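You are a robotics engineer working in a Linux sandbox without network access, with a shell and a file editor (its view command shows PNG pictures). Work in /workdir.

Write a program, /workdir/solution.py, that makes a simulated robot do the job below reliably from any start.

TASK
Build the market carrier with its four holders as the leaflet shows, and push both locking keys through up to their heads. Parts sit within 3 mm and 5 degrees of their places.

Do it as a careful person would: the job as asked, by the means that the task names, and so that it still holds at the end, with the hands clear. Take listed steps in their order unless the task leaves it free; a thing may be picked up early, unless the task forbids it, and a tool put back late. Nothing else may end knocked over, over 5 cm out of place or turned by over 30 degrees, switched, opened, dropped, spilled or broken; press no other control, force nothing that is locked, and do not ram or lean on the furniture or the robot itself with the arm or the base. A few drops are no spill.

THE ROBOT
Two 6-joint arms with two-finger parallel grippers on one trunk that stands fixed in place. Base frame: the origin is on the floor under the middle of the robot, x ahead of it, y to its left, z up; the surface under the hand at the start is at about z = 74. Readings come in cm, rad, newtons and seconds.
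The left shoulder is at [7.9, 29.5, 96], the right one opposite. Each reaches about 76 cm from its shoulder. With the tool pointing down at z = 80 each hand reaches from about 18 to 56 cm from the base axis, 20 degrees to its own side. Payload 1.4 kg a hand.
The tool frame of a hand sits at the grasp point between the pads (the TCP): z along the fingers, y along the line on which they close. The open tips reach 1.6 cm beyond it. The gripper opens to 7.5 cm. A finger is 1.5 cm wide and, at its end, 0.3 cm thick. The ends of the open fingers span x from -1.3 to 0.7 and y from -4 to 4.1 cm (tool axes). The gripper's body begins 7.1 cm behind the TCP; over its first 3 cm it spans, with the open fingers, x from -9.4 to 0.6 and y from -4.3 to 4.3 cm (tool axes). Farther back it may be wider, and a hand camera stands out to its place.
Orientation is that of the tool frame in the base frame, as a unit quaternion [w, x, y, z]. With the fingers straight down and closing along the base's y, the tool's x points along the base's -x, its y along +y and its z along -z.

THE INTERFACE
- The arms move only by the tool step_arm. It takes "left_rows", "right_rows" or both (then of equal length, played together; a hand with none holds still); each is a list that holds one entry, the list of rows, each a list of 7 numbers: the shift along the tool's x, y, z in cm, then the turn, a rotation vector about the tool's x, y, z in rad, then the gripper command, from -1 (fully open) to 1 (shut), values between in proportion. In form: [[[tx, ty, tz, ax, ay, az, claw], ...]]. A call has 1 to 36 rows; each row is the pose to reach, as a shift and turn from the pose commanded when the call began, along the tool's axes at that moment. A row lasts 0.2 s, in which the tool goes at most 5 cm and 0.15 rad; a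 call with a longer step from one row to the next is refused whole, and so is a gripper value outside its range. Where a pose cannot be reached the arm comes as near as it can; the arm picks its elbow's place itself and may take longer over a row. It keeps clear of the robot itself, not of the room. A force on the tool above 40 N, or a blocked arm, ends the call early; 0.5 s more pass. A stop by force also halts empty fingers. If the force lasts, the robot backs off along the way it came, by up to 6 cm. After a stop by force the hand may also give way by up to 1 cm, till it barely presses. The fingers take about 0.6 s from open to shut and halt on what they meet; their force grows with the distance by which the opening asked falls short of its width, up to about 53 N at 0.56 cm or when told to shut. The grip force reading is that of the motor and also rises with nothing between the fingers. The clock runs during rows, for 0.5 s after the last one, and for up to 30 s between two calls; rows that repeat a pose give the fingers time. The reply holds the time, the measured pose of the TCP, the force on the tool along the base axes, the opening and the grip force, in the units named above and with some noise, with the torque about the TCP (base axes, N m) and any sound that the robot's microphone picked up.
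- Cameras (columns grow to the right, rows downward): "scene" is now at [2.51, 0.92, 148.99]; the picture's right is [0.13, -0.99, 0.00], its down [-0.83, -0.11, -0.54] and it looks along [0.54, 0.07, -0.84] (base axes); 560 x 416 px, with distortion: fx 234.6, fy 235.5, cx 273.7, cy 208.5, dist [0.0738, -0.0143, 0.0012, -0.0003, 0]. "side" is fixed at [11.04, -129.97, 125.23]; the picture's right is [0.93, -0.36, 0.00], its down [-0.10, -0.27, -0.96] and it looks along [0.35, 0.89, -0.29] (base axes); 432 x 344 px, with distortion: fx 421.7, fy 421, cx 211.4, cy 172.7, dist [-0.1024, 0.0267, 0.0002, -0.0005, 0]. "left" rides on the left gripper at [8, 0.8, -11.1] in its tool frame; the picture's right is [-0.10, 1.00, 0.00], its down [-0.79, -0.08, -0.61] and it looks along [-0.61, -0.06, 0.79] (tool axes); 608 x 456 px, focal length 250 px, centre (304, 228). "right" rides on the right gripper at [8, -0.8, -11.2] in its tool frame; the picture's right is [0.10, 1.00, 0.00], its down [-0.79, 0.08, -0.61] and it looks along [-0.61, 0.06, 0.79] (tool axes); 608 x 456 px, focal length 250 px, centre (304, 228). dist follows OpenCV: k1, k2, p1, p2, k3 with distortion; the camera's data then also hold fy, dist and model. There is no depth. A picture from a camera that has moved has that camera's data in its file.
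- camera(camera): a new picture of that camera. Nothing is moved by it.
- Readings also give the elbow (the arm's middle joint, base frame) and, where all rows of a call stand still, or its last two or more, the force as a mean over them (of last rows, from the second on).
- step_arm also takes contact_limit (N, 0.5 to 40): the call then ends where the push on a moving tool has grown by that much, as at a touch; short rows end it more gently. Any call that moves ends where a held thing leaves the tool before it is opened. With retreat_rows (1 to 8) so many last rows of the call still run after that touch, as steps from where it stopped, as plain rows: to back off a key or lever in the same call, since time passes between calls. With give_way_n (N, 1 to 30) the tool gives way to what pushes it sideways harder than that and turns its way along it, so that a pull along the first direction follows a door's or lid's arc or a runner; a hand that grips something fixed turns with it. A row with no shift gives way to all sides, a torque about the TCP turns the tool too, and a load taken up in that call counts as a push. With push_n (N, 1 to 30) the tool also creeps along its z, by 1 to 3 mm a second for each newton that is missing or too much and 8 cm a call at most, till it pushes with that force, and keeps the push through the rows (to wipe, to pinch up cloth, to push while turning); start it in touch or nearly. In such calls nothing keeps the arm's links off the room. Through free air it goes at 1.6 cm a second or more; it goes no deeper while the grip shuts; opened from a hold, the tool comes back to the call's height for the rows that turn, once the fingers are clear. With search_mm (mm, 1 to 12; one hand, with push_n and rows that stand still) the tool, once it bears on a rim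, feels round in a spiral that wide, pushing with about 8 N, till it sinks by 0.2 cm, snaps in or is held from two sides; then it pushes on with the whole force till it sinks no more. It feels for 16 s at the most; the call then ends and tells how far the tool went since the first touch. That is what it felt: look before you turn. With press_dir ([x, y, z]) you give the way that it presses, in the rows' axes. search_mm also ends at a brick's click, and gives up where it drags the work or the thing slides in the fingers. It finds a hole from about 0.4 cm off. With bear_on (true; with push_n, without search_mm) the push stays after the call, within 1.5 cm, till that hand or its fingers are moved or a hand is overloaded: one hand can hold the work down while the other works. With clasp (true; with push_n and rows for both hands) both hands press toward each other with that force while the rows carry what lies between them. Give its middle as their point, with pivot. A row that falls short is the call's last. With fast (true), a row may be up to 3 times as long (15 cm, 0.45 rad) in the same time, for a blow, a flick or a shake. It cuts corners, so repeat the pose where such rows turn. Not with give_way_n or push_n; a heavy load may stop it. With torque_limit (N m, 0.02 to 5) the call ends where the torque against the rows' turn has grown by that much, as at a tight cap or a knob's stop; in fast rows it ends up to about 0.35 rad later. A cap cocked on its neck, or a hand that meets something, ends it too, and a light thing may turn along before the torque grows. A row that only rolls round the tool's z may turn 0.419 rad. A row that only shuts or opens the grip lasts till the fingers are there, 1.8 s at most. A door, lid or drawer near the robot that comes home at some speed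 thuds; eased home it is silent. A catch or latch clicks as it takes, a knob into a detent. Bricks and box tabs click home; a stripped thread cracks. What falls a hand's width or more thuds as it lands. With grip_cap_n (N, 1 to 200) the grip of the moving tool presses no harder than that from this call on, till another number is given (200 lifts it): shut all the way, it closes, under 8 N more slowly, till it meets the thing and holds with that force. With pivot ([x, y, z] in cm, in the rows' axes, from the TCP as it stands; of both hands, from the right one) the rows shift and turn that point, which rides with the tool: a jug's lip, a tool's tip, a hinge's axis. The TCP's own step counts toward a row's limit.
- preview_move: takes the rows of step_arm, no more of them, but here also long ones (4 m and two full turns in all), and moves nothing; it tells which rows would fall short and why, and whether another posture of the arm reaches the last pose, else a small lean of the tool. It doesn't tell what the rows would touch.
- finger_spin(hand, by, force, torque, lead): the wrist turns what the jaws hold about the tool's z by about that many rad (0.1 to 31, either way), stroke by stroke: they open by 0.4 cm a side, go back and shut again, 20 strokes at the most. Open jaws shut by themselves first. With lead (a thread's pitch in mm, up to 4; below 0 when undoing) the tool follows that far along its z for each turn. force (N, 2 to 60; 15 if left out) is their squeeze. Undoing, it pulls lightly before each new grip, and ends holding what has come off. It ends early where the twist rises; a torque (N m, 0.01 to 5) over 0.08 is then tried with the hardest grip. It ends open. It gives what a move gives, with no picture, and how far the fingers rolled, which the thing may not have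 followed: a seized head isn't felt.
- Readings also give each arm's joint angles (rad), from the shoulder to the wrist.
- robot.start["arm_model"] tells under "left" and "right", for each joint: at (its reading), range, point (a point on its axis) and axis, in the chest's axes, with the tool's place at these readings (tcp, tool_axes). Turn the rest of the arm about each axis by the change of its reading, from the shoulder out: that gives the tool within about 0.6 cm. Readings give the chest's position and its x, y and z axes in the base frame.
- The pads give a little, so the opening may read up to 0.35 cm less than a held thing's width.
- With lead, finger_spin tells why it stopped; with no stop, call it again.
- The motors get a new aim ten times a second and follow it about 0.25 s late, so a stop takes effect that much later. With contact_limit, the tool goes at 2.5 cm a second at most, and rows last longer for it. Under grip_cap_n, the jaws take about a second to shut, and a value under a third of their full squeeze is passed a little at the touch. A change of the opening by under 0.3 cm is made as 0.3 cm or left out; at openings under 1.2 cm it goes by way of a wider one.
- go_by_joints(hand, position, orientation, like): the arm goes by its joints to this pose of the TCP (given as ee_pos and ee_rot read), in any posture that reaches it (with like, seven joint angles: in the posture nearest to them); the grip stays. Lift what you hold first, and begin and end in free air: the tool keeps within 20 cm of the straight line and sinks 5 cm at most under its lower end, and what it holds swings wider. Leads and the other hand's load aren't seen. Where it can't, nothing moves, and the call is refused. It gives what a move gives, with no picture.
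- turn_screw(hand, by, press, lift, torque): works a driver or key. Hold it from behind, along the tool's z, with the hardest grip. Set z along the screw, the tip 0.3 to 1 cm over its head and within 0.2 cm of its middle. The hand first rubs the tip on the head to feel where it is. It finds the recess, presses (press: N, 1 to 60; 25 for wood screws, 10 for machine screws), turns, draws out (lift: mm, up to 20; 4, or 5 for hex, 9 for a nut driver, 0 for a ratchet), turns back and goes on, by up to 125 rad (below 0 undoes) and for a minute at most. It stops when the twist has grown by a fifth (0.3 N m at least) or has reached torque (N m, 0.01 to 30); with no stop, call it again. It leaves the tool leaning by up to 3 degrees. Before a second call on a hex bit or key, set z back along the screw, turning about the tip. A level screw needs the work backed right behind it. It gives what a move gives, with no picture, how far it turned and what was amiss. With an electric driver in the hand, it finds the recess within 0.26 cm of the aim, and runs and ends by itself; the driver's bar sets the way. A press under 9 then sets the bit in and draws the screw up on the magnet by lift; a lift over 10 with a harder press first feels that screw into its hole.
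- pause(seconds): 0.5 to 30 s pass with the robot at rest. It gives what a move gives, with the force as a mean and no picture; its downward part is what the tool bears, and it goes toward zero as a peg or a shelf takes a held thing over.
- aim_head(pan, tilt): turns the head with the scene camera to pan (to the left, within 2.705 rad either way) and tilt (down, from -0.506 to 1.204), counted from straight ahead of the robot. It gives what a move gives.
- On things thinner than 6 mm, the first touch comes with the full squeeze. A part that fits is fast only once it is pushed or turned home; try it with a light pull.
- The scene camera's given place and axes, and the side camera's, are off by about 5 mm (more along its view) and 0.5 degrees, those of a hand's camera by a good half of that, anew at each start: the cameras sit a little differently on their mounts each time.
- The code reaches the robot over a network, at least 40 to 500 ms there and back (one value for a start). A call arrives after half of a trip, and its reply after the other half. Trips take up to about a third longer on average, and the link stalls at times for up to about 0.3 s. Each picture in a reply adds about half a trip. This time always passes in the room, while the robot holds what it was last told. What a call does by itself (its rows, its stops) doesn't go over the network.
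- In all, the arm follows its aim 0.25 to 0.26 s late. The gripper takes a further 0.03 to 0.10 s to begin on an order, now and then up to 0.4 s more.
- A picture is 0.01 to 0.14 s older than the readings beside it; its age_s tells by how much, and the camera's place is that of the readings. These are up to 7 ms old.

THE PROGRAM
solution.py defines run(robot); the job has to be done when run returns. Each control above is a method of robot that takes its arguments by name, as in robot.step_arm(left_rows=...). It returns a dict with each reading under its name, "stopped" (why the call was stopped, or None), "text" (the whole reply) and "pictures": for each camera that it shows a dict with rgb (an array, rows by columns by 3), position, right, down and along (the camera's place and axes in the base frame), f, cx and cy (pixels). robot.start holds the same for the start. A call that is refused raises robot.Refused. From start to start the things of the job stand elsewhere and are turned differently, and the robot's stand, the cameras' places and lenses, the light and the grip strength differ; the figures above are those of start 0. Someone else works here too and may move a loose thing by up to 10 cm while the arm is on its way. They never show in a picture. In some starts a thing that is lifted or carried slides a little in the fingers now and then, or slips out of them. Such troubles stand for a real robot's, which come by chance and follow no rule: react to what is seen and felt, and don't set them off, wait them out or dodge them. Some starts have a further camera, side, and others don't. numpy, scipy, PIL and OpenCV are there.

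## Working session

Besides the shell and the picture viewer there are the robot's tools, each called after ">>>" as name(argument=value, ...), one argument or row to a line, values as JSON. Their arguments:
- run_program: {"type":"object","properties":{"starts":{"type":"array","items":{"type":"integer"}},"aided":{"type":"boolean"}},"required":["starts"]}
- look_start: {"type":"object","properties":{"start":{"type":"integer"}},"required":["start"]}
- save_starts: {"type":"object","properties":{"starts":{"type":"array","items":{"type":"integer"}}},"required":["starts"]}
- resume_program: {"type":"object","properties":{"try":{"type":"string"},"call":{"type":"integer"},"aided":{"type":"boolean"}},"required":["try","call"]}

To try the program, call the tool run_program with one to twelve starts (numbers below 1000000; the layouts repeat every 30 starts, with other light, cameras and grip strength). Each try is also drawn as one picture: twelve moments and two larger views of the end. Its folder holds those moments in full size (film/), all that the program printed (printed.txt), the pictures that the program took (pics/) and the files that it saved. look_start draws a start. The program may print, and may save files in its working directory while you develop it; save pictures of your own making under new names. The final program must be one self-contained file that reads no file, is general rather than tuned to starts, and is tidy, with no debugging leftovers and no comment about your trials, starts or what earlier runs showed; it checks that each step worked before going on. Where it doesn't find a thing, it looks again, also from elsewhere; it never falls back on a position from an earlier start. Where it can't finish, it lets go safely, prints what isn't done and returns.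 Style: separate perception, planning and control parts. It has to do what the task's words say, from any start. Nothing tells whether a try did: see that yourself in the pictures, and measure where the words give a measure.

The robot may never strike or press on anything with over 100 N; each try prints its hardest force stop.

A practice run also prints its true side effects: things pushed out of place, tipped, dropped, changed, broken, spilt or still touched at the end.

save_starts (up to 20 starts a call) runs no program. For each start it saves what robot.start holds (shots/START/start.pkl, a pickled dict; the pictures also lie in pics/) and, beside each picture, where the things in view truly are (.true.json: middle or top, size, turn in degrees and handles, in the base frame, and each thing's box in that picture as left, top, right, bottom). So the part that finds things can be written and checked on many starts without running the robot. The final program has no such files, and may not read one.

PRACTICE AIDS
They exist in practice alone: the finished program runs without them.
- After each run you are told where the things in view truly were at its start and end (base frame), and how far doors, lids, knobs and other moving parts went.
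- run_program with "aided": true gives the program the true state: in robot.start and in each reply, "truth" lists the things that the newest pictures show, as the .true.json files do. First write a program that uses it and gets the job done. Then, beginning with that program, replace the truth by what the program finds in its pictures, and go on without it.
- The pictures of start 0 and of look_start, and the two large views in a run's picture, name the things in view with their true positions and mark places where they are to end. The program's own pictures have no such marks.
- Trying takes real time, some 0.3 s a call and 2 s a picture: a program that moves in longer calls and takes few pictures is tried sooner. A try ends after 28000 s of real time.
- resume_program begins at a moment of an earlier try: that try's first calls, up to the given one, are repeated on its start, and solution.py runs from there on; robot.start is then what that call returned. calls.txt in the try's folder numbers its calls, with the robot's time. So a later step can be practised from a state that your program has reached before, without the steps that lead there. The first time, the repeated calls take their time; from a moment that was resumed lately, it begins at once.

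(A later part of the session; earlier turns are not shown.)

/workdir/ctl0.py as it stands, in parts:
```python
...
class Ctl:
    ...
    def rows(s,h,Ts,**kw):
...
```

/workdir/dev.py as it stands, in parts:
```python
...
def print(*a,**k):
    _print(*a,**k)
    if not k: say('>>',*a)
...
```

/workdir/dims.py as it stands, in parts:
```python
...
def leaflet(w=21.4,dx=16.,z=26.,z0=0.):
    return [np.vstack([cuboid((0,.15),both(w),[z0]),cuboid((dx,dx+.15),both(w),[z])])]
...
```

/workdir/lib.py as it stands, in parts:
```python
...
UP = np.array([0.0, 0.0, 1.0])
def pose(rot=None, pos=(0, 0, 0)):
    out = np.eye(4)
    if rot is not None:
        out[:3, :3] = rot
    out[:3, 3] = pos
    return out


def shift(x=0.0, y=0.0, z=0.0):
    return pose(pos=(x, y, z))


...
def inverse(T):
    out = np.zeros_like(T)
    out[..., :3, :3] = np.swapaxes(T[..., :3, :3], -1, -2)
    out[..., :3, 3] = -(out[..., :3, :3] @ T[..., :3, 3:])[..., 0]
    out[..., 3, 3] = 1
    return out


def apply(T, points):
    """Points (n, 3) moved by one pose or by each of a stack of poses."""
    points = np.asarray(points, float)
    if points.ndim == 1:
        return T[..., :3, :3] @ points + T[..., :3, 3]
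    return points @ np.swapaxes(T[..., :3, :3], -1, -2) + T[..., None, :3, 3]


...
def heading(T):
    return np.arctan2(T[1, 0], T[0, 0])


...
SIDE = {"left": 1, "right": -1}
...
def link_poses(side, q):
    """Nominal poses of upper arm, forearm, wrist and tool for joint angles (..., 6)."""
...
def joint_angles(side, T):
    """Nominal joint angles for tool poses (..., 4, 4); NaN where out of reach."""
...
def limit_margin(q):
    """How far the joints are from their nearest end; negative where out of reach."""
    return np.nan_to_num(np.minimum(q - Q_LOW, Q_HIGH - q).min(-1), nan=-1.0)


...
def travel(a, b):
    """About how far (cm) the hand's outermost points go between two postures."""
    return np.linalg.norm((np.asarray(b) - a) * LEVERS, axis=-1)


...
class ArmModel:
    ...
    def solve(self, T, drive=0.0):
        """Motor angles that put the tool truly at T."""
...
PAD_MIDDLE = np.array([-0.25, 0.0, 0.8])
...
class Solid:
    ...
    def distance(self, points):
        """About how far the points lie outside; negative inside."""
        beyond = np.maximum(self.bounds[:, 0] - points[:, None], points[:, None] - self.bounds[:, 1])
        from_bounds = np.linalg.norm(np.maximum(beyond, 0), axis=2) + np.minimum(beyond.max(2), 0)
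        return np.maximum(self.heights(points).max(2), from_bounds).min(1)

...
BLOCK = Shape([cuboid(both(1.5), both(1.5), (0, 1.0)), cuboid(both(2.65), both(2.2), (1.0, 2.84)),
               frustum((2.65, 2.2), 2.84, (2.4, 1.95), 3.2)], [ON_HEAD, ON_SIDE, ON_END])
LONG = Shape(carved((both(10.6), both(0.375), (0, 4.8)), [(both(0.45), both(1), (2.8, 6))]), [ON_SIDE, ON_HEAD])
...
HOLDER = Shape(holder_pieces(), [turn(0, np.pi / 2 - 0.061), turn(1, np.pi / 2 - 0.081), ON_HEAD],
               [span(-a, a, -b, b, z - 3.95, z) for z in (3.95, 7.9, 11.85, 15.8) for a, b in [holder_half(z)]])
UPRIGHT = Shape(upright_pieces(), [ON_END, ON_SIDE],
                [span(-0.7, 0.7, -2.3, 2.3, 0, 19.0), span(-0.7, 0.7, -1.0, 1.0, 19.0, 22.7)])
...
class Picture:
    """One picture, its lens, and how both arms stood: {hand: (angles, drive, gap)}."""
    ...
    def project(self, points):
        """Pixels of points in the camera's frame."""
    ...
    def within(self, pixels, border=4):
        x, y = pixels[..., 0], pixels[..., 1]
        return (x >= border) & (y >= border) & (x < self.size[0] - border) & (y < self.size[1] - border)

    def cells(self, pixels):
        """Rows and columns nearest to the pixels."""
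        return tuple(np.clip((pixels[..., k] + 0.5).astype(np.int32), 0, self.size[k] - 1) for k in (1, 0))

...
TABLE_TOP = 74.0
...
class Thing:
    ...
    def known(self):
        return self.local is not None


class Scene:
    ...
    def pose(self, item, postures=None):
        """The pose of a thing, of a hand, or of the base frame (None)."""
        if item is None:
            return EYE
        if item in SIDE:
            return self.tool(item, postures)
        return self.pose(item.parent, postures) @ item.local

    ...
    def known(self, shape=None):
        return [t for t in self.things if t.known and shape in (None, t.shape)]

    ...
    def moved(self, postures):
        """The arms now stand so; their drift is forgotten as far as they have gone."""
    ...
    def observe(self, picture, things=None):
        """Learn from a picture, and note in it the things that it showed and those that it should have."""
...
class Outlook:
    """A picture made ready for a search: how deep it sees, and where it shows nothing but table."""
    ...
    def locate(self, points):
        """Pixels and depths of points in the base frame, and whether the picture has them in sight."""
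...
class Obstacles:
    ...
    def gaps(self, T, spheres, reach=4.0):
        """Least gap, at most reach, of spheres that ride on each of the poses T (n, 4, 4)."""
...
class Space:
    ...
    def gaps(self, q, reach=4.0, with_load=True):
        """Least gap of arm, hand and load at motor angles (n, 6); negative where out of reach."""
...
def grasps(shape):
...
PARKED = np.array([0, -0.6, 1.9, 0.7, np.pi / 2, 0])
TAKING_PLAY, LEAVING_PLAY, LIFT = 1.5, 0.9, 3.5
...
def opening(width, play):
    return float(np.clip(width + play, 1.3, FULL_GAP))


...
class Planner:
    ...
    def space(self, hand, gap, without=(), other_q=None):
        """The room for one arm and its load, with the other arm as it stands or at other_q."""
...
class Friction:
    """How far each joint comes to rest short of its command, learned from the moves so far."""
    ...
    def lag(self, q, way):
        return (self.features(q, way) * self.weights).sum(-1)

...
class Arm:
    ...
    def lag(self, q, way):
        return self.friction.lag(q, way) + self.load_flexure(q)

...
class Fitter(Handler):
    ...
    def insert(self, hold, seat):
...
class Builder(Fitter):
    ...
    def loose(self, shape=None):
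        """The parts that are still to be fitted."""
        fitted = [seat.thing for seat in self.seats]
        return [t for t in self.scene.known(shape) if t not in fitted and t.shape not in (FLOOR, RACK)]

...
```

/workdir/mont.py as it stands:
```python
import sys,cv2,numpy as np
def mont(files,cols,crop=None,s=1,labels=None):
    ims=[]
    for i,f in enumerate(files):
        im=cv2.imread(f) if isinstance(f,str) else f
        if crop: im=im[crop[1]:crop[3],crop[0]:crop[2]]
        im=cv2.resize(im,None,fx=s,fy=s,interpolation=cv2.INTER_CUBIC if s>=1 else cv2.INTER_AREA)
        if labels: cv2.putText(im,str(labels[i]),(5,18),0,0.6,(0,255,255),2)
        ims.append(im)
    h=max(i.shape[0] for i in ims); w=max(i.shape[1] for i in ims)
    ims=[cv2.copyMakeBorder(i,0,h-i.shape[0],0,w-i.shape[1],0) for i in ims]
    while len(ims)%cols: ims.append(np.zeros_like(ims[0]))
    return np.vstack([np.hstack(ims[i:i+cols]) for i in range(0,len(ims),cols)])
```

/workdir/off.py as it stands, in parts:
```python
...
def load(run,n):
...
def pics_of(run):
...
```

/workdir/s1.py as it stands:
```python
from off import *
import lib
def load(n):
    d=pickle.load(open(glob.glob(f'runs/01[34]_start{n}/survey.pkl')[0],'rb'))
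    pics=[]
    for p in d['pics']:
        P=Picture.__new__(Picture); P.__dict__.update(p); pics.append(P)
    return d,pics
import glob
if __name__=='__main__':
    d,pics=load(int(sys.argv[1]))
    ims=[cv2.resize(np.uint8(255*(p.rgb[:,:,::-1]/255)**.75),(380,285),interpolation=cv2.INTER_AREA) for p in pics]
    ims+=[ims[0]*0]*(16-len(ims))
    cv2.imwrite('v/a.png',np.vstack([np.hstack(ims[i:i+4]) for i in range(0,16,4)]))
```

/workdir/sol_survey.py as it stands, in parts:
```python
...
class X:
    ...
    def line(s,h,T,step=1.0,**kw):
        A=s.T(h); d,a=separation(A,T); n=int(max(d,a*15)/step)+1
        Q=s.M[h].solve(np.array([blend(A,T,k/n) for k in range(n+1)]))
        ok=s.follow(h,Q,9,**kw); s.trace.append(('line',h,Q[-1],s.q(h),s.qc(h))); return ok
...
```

View /workdir/v.jpg

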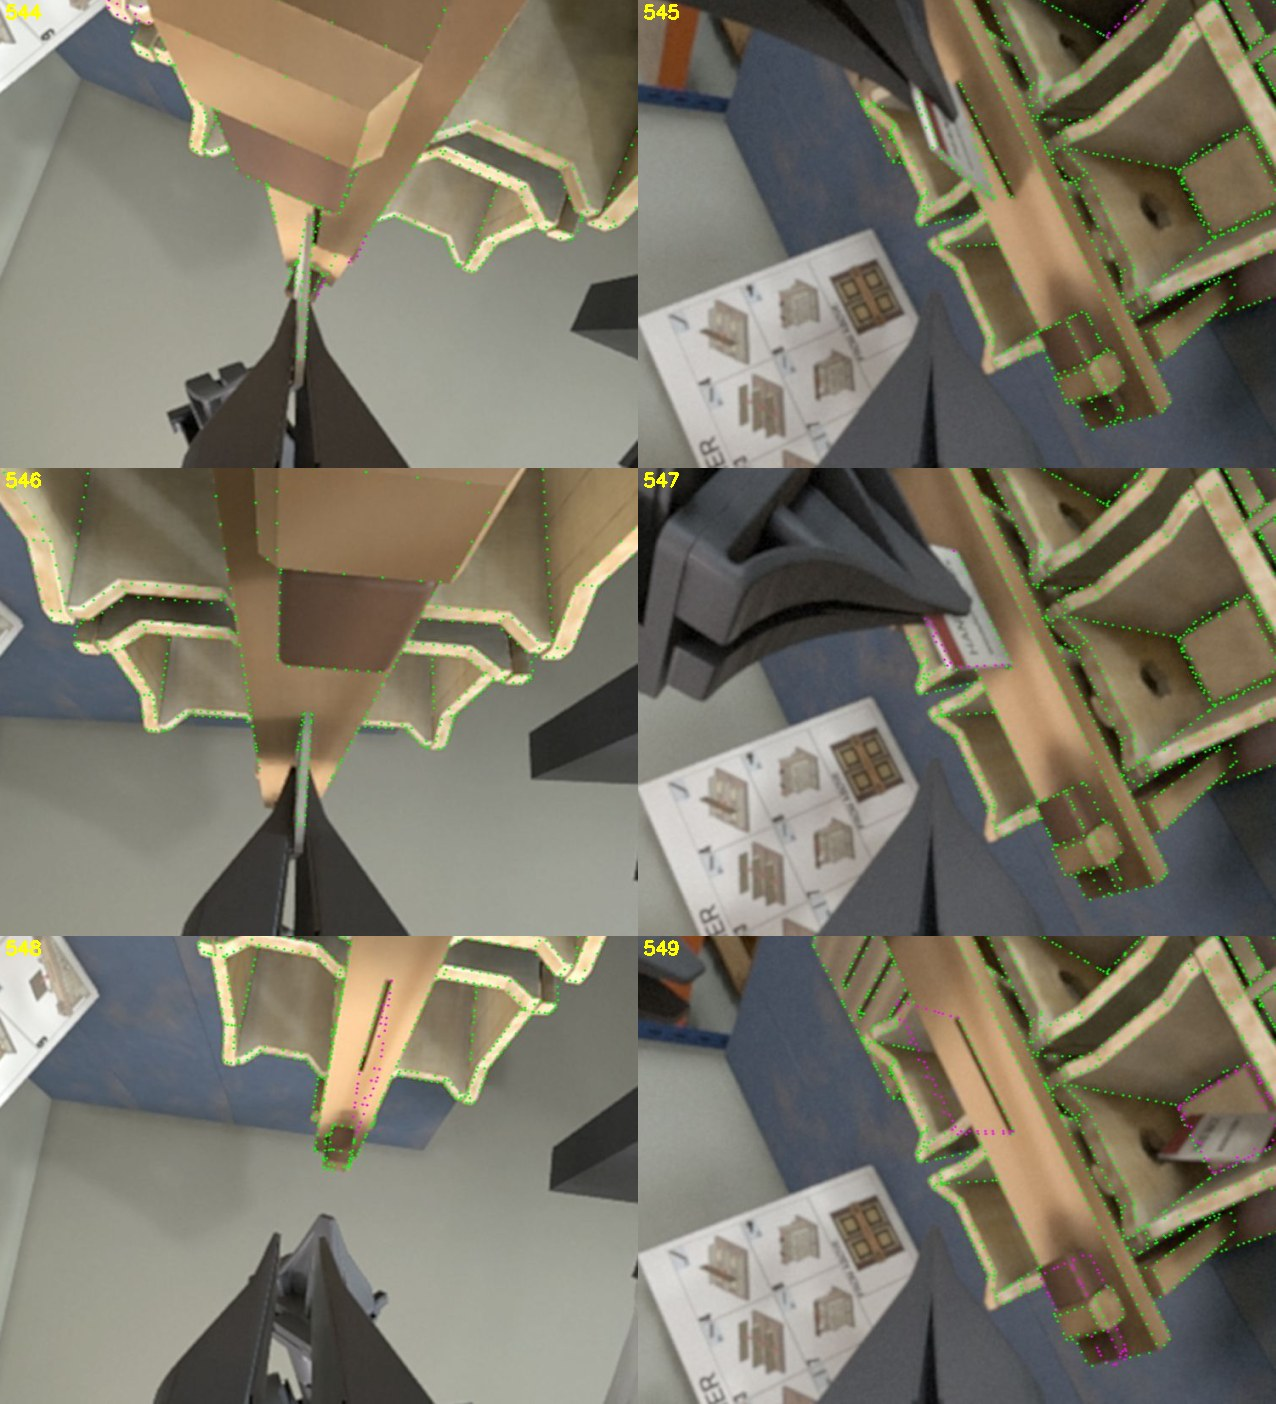

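```bash
cd /workdir && cat > lagscan.py <<'E'
import pickle,sys,glob,numpy as np
from lib import *
np.set_printoptions(suppress=True,linewidth=200,precision=0)
for d in sys.argv[1:]:
    try: L=pickle.load(open(d+'/log.pkl','rb'))
    except FileNotFoundError: continue
    out=[]
    for hand in SIDE:
        R=[l for l in L if l[1]==hand]; fr=Friction(); prev=None; rows=[]
        for n,h,c,q,w,f,g,held in R:
            if prev is not None and travel(prev,q)>12:
                rows.append((n,np.abs(c-q-fr.lag(q,np.sign(c-q))).max()*1e3))
            prev=q
        r=np.array(rows); 
        seg=[int(np.median(r[(r[:,0]>=a)&(r[:,0]<a+100),1])) if ((r[:,0]>=a)&(r[:,0]<a+100)).any() else '-' for a in range(0,int(r[-1,0])+1,100)]
        out.append(hand[0]+' '+' '.join(map(str,seg))+' max %d'%r[:,1].max())
    print(d[5:],' | '.join(out))
E
python3 lagscan.py runs/023* runs/024* runs/025*
```

```text
023_start12 l 6 7 6 7 6 8 6 13 9 14 max 23 | r 7 6 5 5 11 6 5 - 7 6 max 32
023_start9 l 6 6 max 19 | r 6 11 max 16
024_start0 l 7 max 11 | r 8 max 17
024_start14 l 6 8 10 8 9 12 12 6 9 8 max 42 | r 9 9 7 8 9 11 10 7 9 8 max 38
024_start20 l 6 7 7 max 31 | r 8 11 24 107 max 107
024_start26 l 8 8 10 8 10 8 6 7 max 28 | r 5 4 7 8 8 10 5 9 max 45
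024_start3 l 6 9 7 8 8 6 7 8 7 7 4 5 max 43 | r 9 12 16 17 20 20 17 18 19 18 15 17 max 51
024_start9 l 6 8 7 8 8 13 9 6 5 max 49 | r 8 9 8 8 7 5 6 10 9 max 35
025_start0 l 8 6 12 16 8 10 8 6 9 5 9 7 max 34 | r 6 7 9 6 5 7 9 4 11 11 6 7 max 50
025_start1 l 6 6 5 max 23 | r 7 18 13 max 34
025_start13 l 6 7 8 6 10 11 8 8 9 max 32 | r 6 6 8 6 7 6 10 6 5 max 52
025_start15 l 8 8 8 11 9 11 10 8 10 8 max 35 | r 10 6 7 7 10 8 10 10 7 7 max 50
025_start16 l 6 9 6 10 11 max 31 | r 6 9 7 5 7 max 24
025_start2 l 6 8 8 8 7 6 6 7 10 8 max 23 | r 9 148 139 97 89 87 52 69 7 max 186
025_start20 l 7 7 9 7 7 6 8 - 9 11 - 7 7 7 max 36 | r 7 6 4 6 6 16 25 57 46 26 - 18 32 46 max 131
025_start4 l 6 9 10 9 7 7 max 29 | r 7 9 6 9 6 7 max 46
025_start5 l 7 7 7 8 10 10 7 10 6 9 max 37 | r 5 6 7 8 6 7 11 6 4 5 max 36
025_start6 l 8 10 9 10 7 9 11 10 9 11 max 36 | r 6 7 8 9 6 9 10 15 10 8 max 41
025_start7 l 5 8 8 10 11 max 19 | r 7 6 5 6 8 max 45
```

```bash
cd /workdir && cat > lag2.py <<'E'
import pickle,sys,numpy as np
from lib import *
np.set_printoptions(suppress=True,linewidth=200,precision=0)
d,hand,a,b=sys.argv[1:5]; fr=Friction(); prev=None
for n,h,c,q,w,f,g,held in pickle.load(open('runs/'+d+'/log.pkl','rb')):
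    if h==hand:
        if int(a)<=n<=int(b) and (prev is None or travel(prev,q)>3): print(n,'res',(c-q-fr.lag(q,w))*1e3,'q',q*100,'T',link_poses(SIDE[h],q)[3][:3,3],held or '')
        prev=q
E
python3 lag2.py 025_start20 right 440 680; echo; python3 lag2.py 025_start1 right 40 140;  echo; python3 lag2.py 024_start3 right 30 180; python3 -c "
import pickle; s=pickle.load(open('shots/2/start.pkl','rb')); print([j['range'] for j in s['arm_model']['right']['joints']] if 'joints' in s['arm_model']['right'] else s['arm_model']['right'])"
```

```text
443 res [ -4.  20.   9.  28. -17.  -5.] q [ 88.  74. 170.  12. 214.  87.] T [43.  5. 79.] cross divider
448 res [-1. -8.  2.  0. -4.  1.] q [ 93.  63. 176.  20. 217.  92.] T [40.  5. 82.] 
452 res [-9. -9.  6.  1. -3. -0.] q [  1. -59. 189.  70. 158.   0.] T [ 35. -30. 116.] 
504 res [  0. -20.  72. -33.  -5.  -8.] q [ 12.  85. 113.  88.  99.  64.] T [ 53. -13.  89.] 
522 res [-11. -14.  16.  10. -20. -11.] q [  1. -59. 188.  69. 159.   1.] T [ 36. -30. 117.] 
541 res [ 15. -15.  44. -16. -14.  11.] q [  85.   41.  165.   55.  161. -114.] T [41.  3. 92.] 
561 res [-17. -11.  15.  16. -11. -16.] q [  2. -59. 189.  69. 158.   2.] T [ 36. -30. 117.] 
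580 res [  2. -11.  33. -11.  -0.  -2.] q [ 41.  24. 192.  56. 148.  69.] T [ 40. -11.  90.] 
596 res [-12. -15.  19.  16. -23. -14.] q [  1. -59. 188.  69. 159.   2.] T [ 36. -30. 117.] 
643 res [28. -6. 21.  2. 14. 29.] q [124.  40. 249. -94. 224. -76.] T [31.  4. 88.] 
660 res [-20. -10.  14.  16. -20. -14.] q [  2. -59. 189.  69. 159.   1.] T [ 35. -30. 117.] 
662 res [  1.  -7.  43. -22. -13.  -3.] q [ 19.  58. 175. -72. 168.   8.] T [ 67. -20. 100.] 
665 res [  0.  -5.  25. -41.  -1.  -2.] q [ 22.  77. 174. -93. 168.  10.] T [ 68. -18.  94.] 
671 res [  3. -10.  57. -24.   2.  -1.] q [ 20.  89. 148. -83. 166.  10.] T [ 73. -17.  95.] 
675 res [  4. -24.  51. -45.   5.  -6.] q [ 20.  84. 146. -73. 165.  11.] T [ 73. -17.  98.] upright
677 res [ 10. -34.  56. -23.  -2.  28.] q [109.  80. 134. -85. 263.  16.] T [ 47.  18. 106.] upright
680 res [ 16. -32.  56. -11.   4.  35.] q [112.  97. 124. -75. 272.   0.] T [47. 19. 98.] upright

41 res [-4.  1. -2. -4.  6. -2.] q [  0. -60. 190.  70. 157.  -0.] T [ 35. -30. 116.] 
63 res [  1.  -3.   6. -13.  -0.  -2.] q [ 26.  88. 135.  29. 133.  62.] T [ 58. -10.  82.] 
85 res [ 4.  1.  4.  1. -2.  5.] q [ -0. -60. 190.  70. 157.  -0.] T [ 35. -30. 116.] 
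105 res [ 0. -4. -1. -4. -4.  2.] q [  85.   74.  212. -106.  184.  -97.] T [47.  5. 86.] 
120 res [-8.  2.  8. -3. -4. -4.] q [  1. -60. 189.  70. 158.   0.] T [ 35. -30. 116.] 

30 res [ 0. -6.  4.  0.  5.  1.] q [ 24.  -2. 167.  82. 163.  83.] T [ 43. -19. 106.] 
32 res [-1. -4. -1. -3. -6. -6.] q [  13.   10.  168.   64.  184. -163.] T [ 51. -33. 106.] 
34 res [  0. -10.   4.  -2.  -3.  -5.] q [  27.    5.  160.  116.  184. -135.] T [ 42. -29. 105.] 
36 res [-7. -1. -0. -4. -3.  1.] q [  1. -60. 190.  70. 158.  -0.] T [ 35. -30. 116.] 
45 res [-2. -3.  3. -6.  4.  0.] q [ 78.  77. 129.  89. 154. -63.] T [40.  1. 84.] 
47 res [ 0. -7.  9. -9.  7.  1.] q [ 88.  95. 121.  91. 153. -71.] T [37.  4. 78.] 
50 res [ 3. -7. -6.  7. -6.  1.] q [ 89.  98. 124.  85. 154. -71.] T [37.  4. 76.] 
54 res [  5. -12.  -1.  -2.  -8.  -6.] q [ 88.  90. 121.  94. 154. -71.] T [37.  4. 81.] handle bar
57 res [ -3.  -3.  -3.   5. -10.  -7.] q [-47.   3. 230.  72. 153. 102.] T [ 30. -37.  86.] handle bar
59 res [ -1.  -5.  -4.   9. -11.  -2.] q [-55.  16. 244.  48. 156. 107.] T [ 28. -39.  80.] handle bar
61 res [  2.  -4.  -7.  12. -12.  -4.] q [-55.  27. 248.  34. 156. 107.] T [ 28. -39.  77.] handle bar
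68 res [-5. -4.  2. -6. -1. -8.] q [-54.  20. 246.  43. 156. 108.] T [ 28. -38.  79.] 
70 res [ -1.  -2.   1.   2. -12.  -0.] q [ -0. -60. 190.  70. 158.   0.] T [ 35. -30. 116.] 
71 res [ -0.  -3. -11.   1.  -7.   3.] q [ 64.  62. 141.  51. 108. -71.] T [45.  6. 91.] 
73 res [  3.  -1. -14.  11.  -5.   5.] q [ 68.  83. 143.  44. 115. -78.] T [44.  5. 80.] 
78 res [ 1. -5.  1.  6.  5.  4.] q [ 70.  91. 138.  41. 115. -76.] T [43.  7. 78.] 
80 res [ 14.  -6.   8.  66. -38.  17.] q [ 79.  70. 178.  15. 120. -67.] T [37.  6. 78.] 
83 res [  3. -10.   7.  -9.   4.   3.] q [ 76.  63. 180.  21. 119. -70.] T [37.  5. 80.] 
85 res [ -5.   1.  -2.   3. -12.  -3.] q [  1. -60. 191.  70. 158.   0.] T [ 35. -30. 116.] 
100 res [ 1. -9. 13. -6. -2. -5.] q [ 10. 102. 100. 100. 106. 128.] T [ 55. -13.  85.] 
120 res [-10.  22. -10.   9. -17.   9.] q [  1. -62. 191.  69. 158.  -1.] T [ 35. -30. 116.] 
146 res [  4.   7.  -1.   3. -19.  11.] q [ 42.  -2. 235.  38. 117. -97.] T [ 33. -14.  87.] 
148 res [ 12.   2.  -4.   5. -21.  22.] q [  50.   15.  247.   25.  107. -116.] T [ 28. -13.  80.] 
152 res [ 15.  -7.  -1.   3. -25.  24.] q [  56.   26.  249.   10.  108. -111.] T [ 28. -11.  78.] 
156 res [ 9. -2.  0. -3. -8. 22.] q [  55.   13.  245.   28.  104. -113.] T [ 28. -11.  81.] seat block
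158 res [  2.  11.  -2. -10. -22.  10.] q [  30.   65.  128.   67.  103. -113.] T [56. -9. 92.] seat block
160 res [  7.   8.  -2.  -4. -23.  10.] q [  39.   86.  127.   71.  105. -112.] T [52. -6. 82.] seat block
165 res [  9.   6.  -1.  -9. -24.  17.] q [  34.   96.  117.   80.   92. -116.] T [52. -7. 80.] seat block
177 res [ 2. 25.  3. 20. -0.  3.] q [  40.   91.  131.   62.  105. -112.] T [51. -6. 79.] seat block
{'at': [0.83758, 0.41731, 0.0, 1.39347, 1.33238, 1.55928, 0.8224], 'range': [[-2.58309, 3.01942], [-1.53589, 2.05949], [0.0, 0.0], [0.03491, 3.05433], [-1.53589, 1.53589], [0.03491, 3.10669], [-2.05949, 2.05949]], 'point': [[6.0, -30.0, -4.09], [7.34, -28.51, 0.0], [7.34, -28.51, 0.0], [14.5, -20.56, 24.13], [31.38, -1.82, 24.14], [34.02, 1.1, 16.73], [31.34, -1.81, 13.21]], 'axis': [[0.0, 0.0, 1.0], [-0.743, 0.6693, 0.0], [0.0, 0.0, 0.0], [-0.743, 0.6693, 0.0], [-0.743, 0.6693, 0.0], [-0.6693, -0.743, 0.0018], [-0.0097, 0.0063, -0.9999]], 'slides': [False, False, False, False, False, False, False], 'tcp': [26.81, -1.79, 0.15], 'tool_axes': [[-0.9998, -0.0152, 0.0096], [-0.0151, 0.9999, 0.0065], [-0.0097, 0.0063, -0.9999]]}
```

```bash
cd /workdir && ls runs/025_start4/s*.pkl | tail -1; ls runs/025_start1/s*.pkl | tail -1; ls runs/025_start7/s*.pkl | tail -1;ls runs/025_start16/s*.pkl | tail -1; python3 - <<'E'
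from off import *
import glob
n=int(sorted(glob.glob('runs/025_start4/s*.pkl'))[-1][-8:-4])
x=load('025_start4',n)
for t in x.loose(): T=x.scene.pose(t); print(t.name,T[:3,3].round(1),np.degrees(heading(T)).round())
print(x.stock.table,x.stock.leaflet[:3,3],np.degrees(heading(x.stock.leaflet)))
t=x.loose(HOLDER)[0]; T=x.scene.pose(t); G=grasps(HOLDER)
for hand in ['left']:
    m=x.scene.arms[hand]; print(m.errors[:12]*100)
    for tw in HOLDER.twins:
        q=m.solve(T@tw@G.poses); mg=limit_margin(q); q2=m.solve(shift(z=LIFT)@T@tw@G.poses); mg2=limit_margin(q2)
        ok=np.flatnonzero(mg>-0.2)
        for i in ok[np.argsort(-mg[ok])][:6]:
            print(i,apply(G.poses[i],PAD_MIDDLE).round(1),'z',(T@tw@G.poses[i])[:3,2].round(2),'q',q[i],'m %.2f %.2f'%(mg[i],mg2[i]),'gap',x.planner.space(hand,opening(G.widths[i],1.5),[t],PARKED).gaps(q[i],1.5,False))
E
```

```text
runs/025_start4/s0555.pkl
runs/025_start1/s0245.pkl
runs/025_start7/s0496.pkl
runs/025_start16/s0504.pkl
stall card [ 39.1 -24.7  75.4] -94.0
holder [82.5 41.1 74. ] 96.0
upright [ 69.1 -17.9  74. ] -3.0
upright [ 53.4 -44.2  74. ] 96.0
handle bar [ 44.9 -49.8  74. ] -179.0
locking key [34.1 19.3 74. ] 155.0
locking key [32.2 -7.7 74. ] 27.0
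[64.68  1.87] [72.03  1.88 73.99] 0.6519551844602525
[ 3.43  0.91  2.46 -0.11 -1.74 -0.    1.1   1.31 -0.16  0.96  4.21  6.92]
```

```bash
cd /workdir && ls v/scene*.pkl | tr '\n' ' '; echo; ls runs | tr '\n' ' '; echo; cat s2.py | head -40; python3 - <<'E'
import json,glob
d=json.load(open(glob.glob('shots/4/**/*scene.true.json',recursive=True)[0]))
print([t for t in (d if isinstance(d,list) else d['things']) if 'holder' in t['name']][0])
E
du -sh runs; df -h . | tail -1
```

```text
v/scene0.pkl v/scene12.pkl v/scene14.pkl v/scene2.pkl v/scene20.pkl v/scene26.pkl v/scene3.pkl v/scene9.pkl 
003_start3 004_start3 005_start2 006_start2 007_start2 008_start2 009_start2 010_start2 011_start2 012_start2 013_start2 014_start0 014_start12 014_start14 014_start20 014_start26 014_start3 014_start9 015_start12 016_start12 017_start12 018_start12 019_start12 020_start12 021_start12 021_start3 021_start9 022_start12 023_start12 023_start9 024_start0 024_start14 024_start20 024_start26 024_start3 024_start9 025_start0 025_start1 025_start13 025_start15 025_start16 025_start2 025_start20 025_start4 025_start5 025_start6 025_start7 025_start8 
from s1 import *
KN={'carrier floor':FLOOR,'long divider':LONG,'cross divider':CROSS,'carrier upright':UPRIGHT,'locking key':KEY,'handle bar':BAR,'stall card':CARD,'seat block':BLOCK,'market holder':HOLDER}
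def report(sc,truth,short=True):
    out=[]
    for t in sc.things:
        if not t.known: out.append(f'{t.name}:MISSING'); continue
        T=sc.pose(t); m=apply(T,t.shape.middle)
        c=[(np.linalg.norm(m-x['centre']),x) for x in truth if KN.get(x['name']) is t.shape]
        d,x=min(c,key=lambda a:a[0]) if c else (99,None)
        if d<3: out.append('%s %.2f/%.1f(%d)'%(t.name.split()[-1][:4],np.linalg.norm((m-x['centre'])[:2]),np.degrees(wrap(heading(T)-np.radians(x['yaw']),2*np.pi/len(t.shape.twins))),t.seen))
        else: out.append('%s @%.0f,%.0f(%d)'%(t.name.split()[-1][:4],m[0],m[1],t.seen))
    print('  '.join(out))
def replay(n):
    d,pics=load(n)
    sc=Scene(d['seats'],pics[0].postures); st=Stock(sc)
    for p in pics: p.pose=p.given
    t0=time.time(); st.find_floor(pics[0]); t1=time.time()
    for p in pics[1:]: sc.moved(p.postures); sc.observe(p)
    t2=time.time()
    sc.review(pics)
    t3=time.time()
    st.find_furniture(pics); t4=time.time()
    st.take(pics); t5=time.time()
    print(n,'times',np.diff([t0,t1,t2,t3,t4,t5]).round(1),'table',(st.table-sc.pose(st.floor)[:2,3]).round(1),'leaflet',desc(inverse(shift(*sc.pose(st.floor)[:3,3]))@st.leaflet))
    report(sc,d['truth'])
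    return sc,st,pics,d
if __name__=='__main__':
    for n in sys.argv[1:]: replay(int(n))
{'name': 'market holder', 'centre': [48.0, 38.3, 81.9], 'size': [8.1, 9.6, 15.8], 'yaw': -7.0, 'tilt': 0, 'foot_top_z': [74.0, 89.8], 'box': [112, 167, 169, 217]}
3.6G	runs
/dev/vda        252G  5.1G   77G   7% /
```

```bash
cd /workdir && ls runs/025_start4/pics/*left.png | head -12 | tr '\n' ' '; python3 - <<'E'
from mont import *
import glob
fs=sorted(glob.glob('runs/025_start4/pics/0*left.png'))[1:9]
cv2.imwrite('v.jpg',mont([fs[3],fs[4],fs[5],fs[6]],2,s=1.0),[1,88])
E
```

```text
runs/025_start4/pics/000_left.png runs/025_start4/pics/011_left.png runs/025_start4/pics/014_left.png runs/025_start4/pics/017_left.png runs/025_start4/pics/020_left.png runs/025_start4/pics/022_left.png runs/025_start4/pics/025_left.png runs/025_start4/pics/027_left.png runs/025_start4/pics/030_left.png runs/025_start4/pics/114_left.png runs/025_start4/pics/117_left.png runs/025_start4/pics/123_left.png 
```

View /workdir/v.jpg

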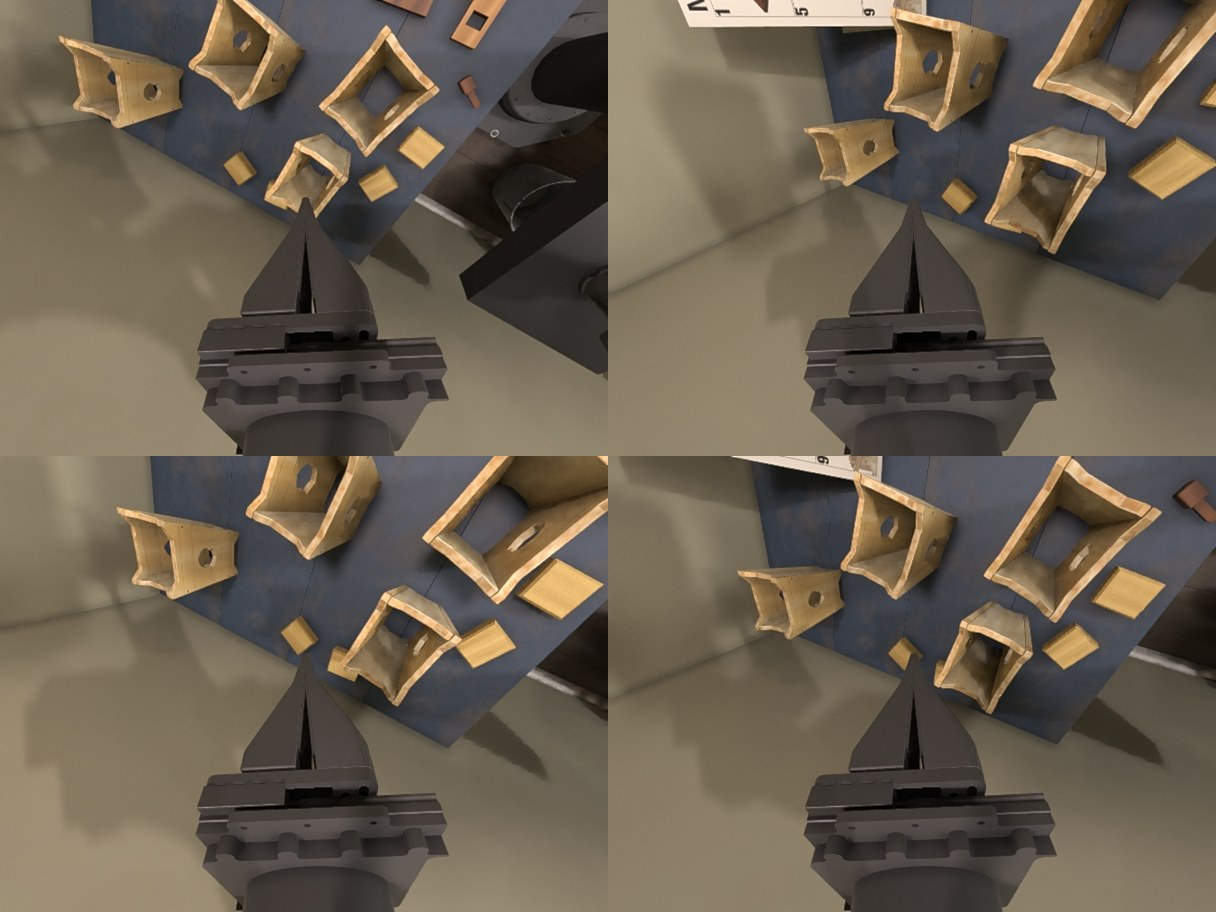

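```bash
cd /workdir && cat > h1.py <<'E'
from off import *
from mont import mont
x=load('025_start4',41); sc=x.scene; ims=[]
for n,f in pics_of('025_start4'):
    if n>600: break
    if n>41 and not 425<n<545: continue
    try: p=f()
    except IndexError: continue
    if p.camera=='scene': continue
    sc.moved(p.postures); sc.observe(p,sc.known(HOLDER)+[x.floor])
    for t in sc.known(HOLDER):
        if t not in p.fits or p.fits[t].share<.7: continue
        rel=inverse(p.pose)@sc.pose(t); eye=inverse(rel)[:3,3]
        for side in(-1,1):
            d=eye-(0,side*3.5,8); c=side*d[1]/np.linalg.norm(d)
            if c>.5 and np.linalg.norm(d)<45:
                X,Z=np.meshgrid(np.arange(-5,5,.05),np.arange(16,0,-.05))
                P=np.stack([X,side*(3.09+.061*Z),Z],-1); u=p.project(apply(rel,P.reshape(-1,3))).reshape(*X.shape,2)
                if not p.within(u[160,100]): continue
                im=cv2.remap(p.rgb[:,:,::-1].copy(),np.float32(u),None,cv2.INTER_CUBIC)
                for z in range(0,16,2): cv2.line(im,(0,320-z*20),(8,320-z*20),(0,255,255)); 
                for xx in range(-4,5,1): cv2.line(im,(100+xx*20,312),(100+xx*20,320),(0,255,255))
                ims.append((c/np.linalg.norm(d),im,'%d %d'%(n,side)))
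ims.sort(key=lambda a:-a[0]); print(len(ims))
cv2.imwrite('v.jpg',mont([i[1] for i in ims[:12]],6,labels=[i[2] for i in ims]),[1,90])
E
python3 h1.py
```

```text
20
```

View /workdir/v.jpg

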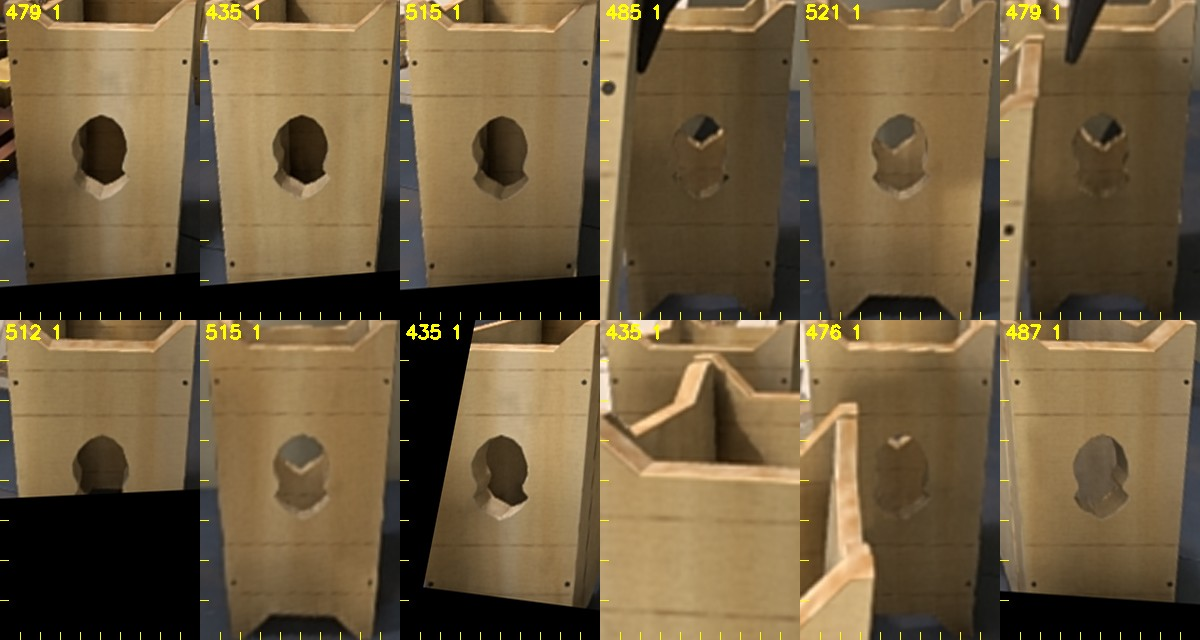

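```bash
cd /workdir && ls runs/025_start8/s*.pkl; grep -E "CONFIRM|^    o" runs/025_start8/trace.txt | sed -E 's/ +/ /g' | cut -c1-60 | head -12; cat >> off.py <<'E'
def pics2(run,x,lo=0,hi=10**9):
    """pictures with postures from their own json (and the log, where there is one)"""
    d=glob.glob('/workdir/runs/%s*'%run)[0]; L=pickle.load(open(d+'/log.pkl','rb')) if os.path.exists(d+'/log.pkl') else []
    ns=[int(l.split()[0]) for l in open(d+'/calls.txt') if l.split()[-1]=='camera']
    fs=[f for f in sorted(glob.glob(d+'/pics/*.png'),key=lambda f:int(os.path.basename(f).split('_')[0])) if not os.path.basename(f).startswith('000')]
    last={c:json.load(open(d+'/pics/000_%s.json'%c)) for c in('scene','left','right')}; out=[]
    for n,f in zip(ns,fs):
        cam=f[:-4].split('_')[-1]; j=f[:-4]+'.json'
        if os.path.exists(j): last[cam]=json.load(open(j))
        if not lo<=n<=hi: continue
        post={h:([(PARKED,np.zeros(6),0)]+[(l[3],l[4],l[6]) for l in L if l[1]==h and l[0]<=n])[-1] for h in SIDE}
        p=Picture(cam,dict(last[cam],rgb=cv2.imread(f)[:,:,::-1].copy()),post); p.n=n
        if cam in SIDE: post[cam]=(joint_angles(SIDE[cam],p.given@inverse(x.scene.arms[cam].nominal_seat)),*post[cam][1:])
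        out.append(p)
    return out
E
cat > sw1.py <<'E'
from off import *
from mont import mont
import time
def texture(p):
    level=np.log(cv2.GaussianBlur(p.colour,(0,0),0.6)+14).mean(2)
    return level-cv2.GaussianBlur(level,(0,0),2.5)
def sweep(outlooks,centre,half,top,CELL=.12,RISE=.25,W=2.5):
    grid=np.float32(np.stack(np.meshgrid(*[np.arange(c-half,c+half,CELL) for c in centre],[0.],indexing='ij'),-1)[:,:,0])
    hs=np.arange(TABLE_TOP-.5,top,RISE); tex=[texture(o.picture) for o in outlooks]; A=[]
    for z in hs:
        total=energy=count=0
        for o,t in zip(outlooks,tex):
            pix,deep,framed,vis=o.locate(grid+np.float32(UP*z))
            r,c=o.picture.cells(pix); vis=framed&(deep<o.depth[r//4,c//4]+1.0)
            patch=cv2.remap(t,np.float32(pix),None,cv2.INTER_LINEAR)
            patch=patch/np.sqrt(cv2.GaussianBlur(patch*patch,(0,0),W)+.008**2)*vis
            total=total+patch; energy=energy+patch*patch; count=count+vis
        A.append(cv2.GaussianBlur(np.float32((total*total-energy)/np.maximum(count*(count-1),6)),(0,0),W))
    return grid,hs,np.array(A)
def case(run,snap,lo,hi,drop):
    x=load(run,snap); sc=x.scene
    for t in sc.known():
        if drop(t,sc.pose(t)): t.local=None
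    P=[p for p in pics2(run,x,lo,hi)]
    for p in P: sc.moved(p.postures); sc.observe(p)
    return x,P
def show(x,P,centre,top=84):
    sc=x.scene; O=[Outlook(sc,p) for p in P if p.camera!='scene']; t0=time.time()
    grid,hs,A=sweep(O,centre,16,top); print('t',time.time()-t0,len(O))
    best=A.max(0); z=hs[A.argmax(0)]
    pts=np.dstack([grid[...,:2],z]); good=best>.55
    d=np.full(z.shape,9.); d[good]=z[good]-TABLE_TOP
    for t in sc.known(): d[good]=np.minimum(d[good],t.shape.distance(apply(inverse(sc.pose(t)),pts[good])))
    col=cv2.applyColorMap(np.uint8(np.clip((z-74)/(top-74),0,1)*255),cv2.COLORMAP_TURBO)
    ims=[np.uint8(np.clip(best,0,1)*255)[...,None].repeat(3,2),col*good[...,None],col*(good&(d>.6))[...,None]]
    o=O[0]; pix=o.locate(grid+UP*77)[0]; ims.insert(0,cv2.remap(o.picture.rgb[:,:,::-1].copy(),np.float32(pix),None,1))
    return [np.ascontiguousarray(i[::-1,::-1]) for i in ims]
if __name__=='__main__':
    ims=[]
    x,P=case('025_start8',94,0,41,lambda t,T:t.shape is UPRIGHT and T[0,3]>75); ims+=show(x,P,(40,-28))
    x,P=case('025_start7',413,429,450,lambda t,T:t.shape is LONG and abs(T[1,3]+23.5)<1); ims+=show(x,P,(54,-22))
    x,P=case('025_start1',118,139,157,lambda t,T:t.shape is BLOCK and abs(T[1,3]-44.3)<1 and T[0,3]<45); ims+=show(x,P,(55,-2))
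    cv2.imwrite('v.jpg',mont(ims,4,s=1.15),[1,90])
E
python3 sw1.py
```

```text
runs/025_start8/s0094.pkl
runs/025_start8/s0122.pkl
 o1s fl 174/200 #42
 o2r fl 164/182 #44
 o3r fl - #46
 o4r fl - #49
 o5l fl 380/418 !upr #52
 o6l fl 444/470 #54
 o7l fl 451/478 !upr #56
 CONFIRM upright [ 55. -10.8 76.5] up-0.0 False
 o8r fl 61/67 #59
 o9r fl - #61
 o10r fl 152/173 #63
 o11r fl 331/376 #65
t 1.9996404647827148 16
t 1.132951259613037 9
t 0.7329466342926025 6
```

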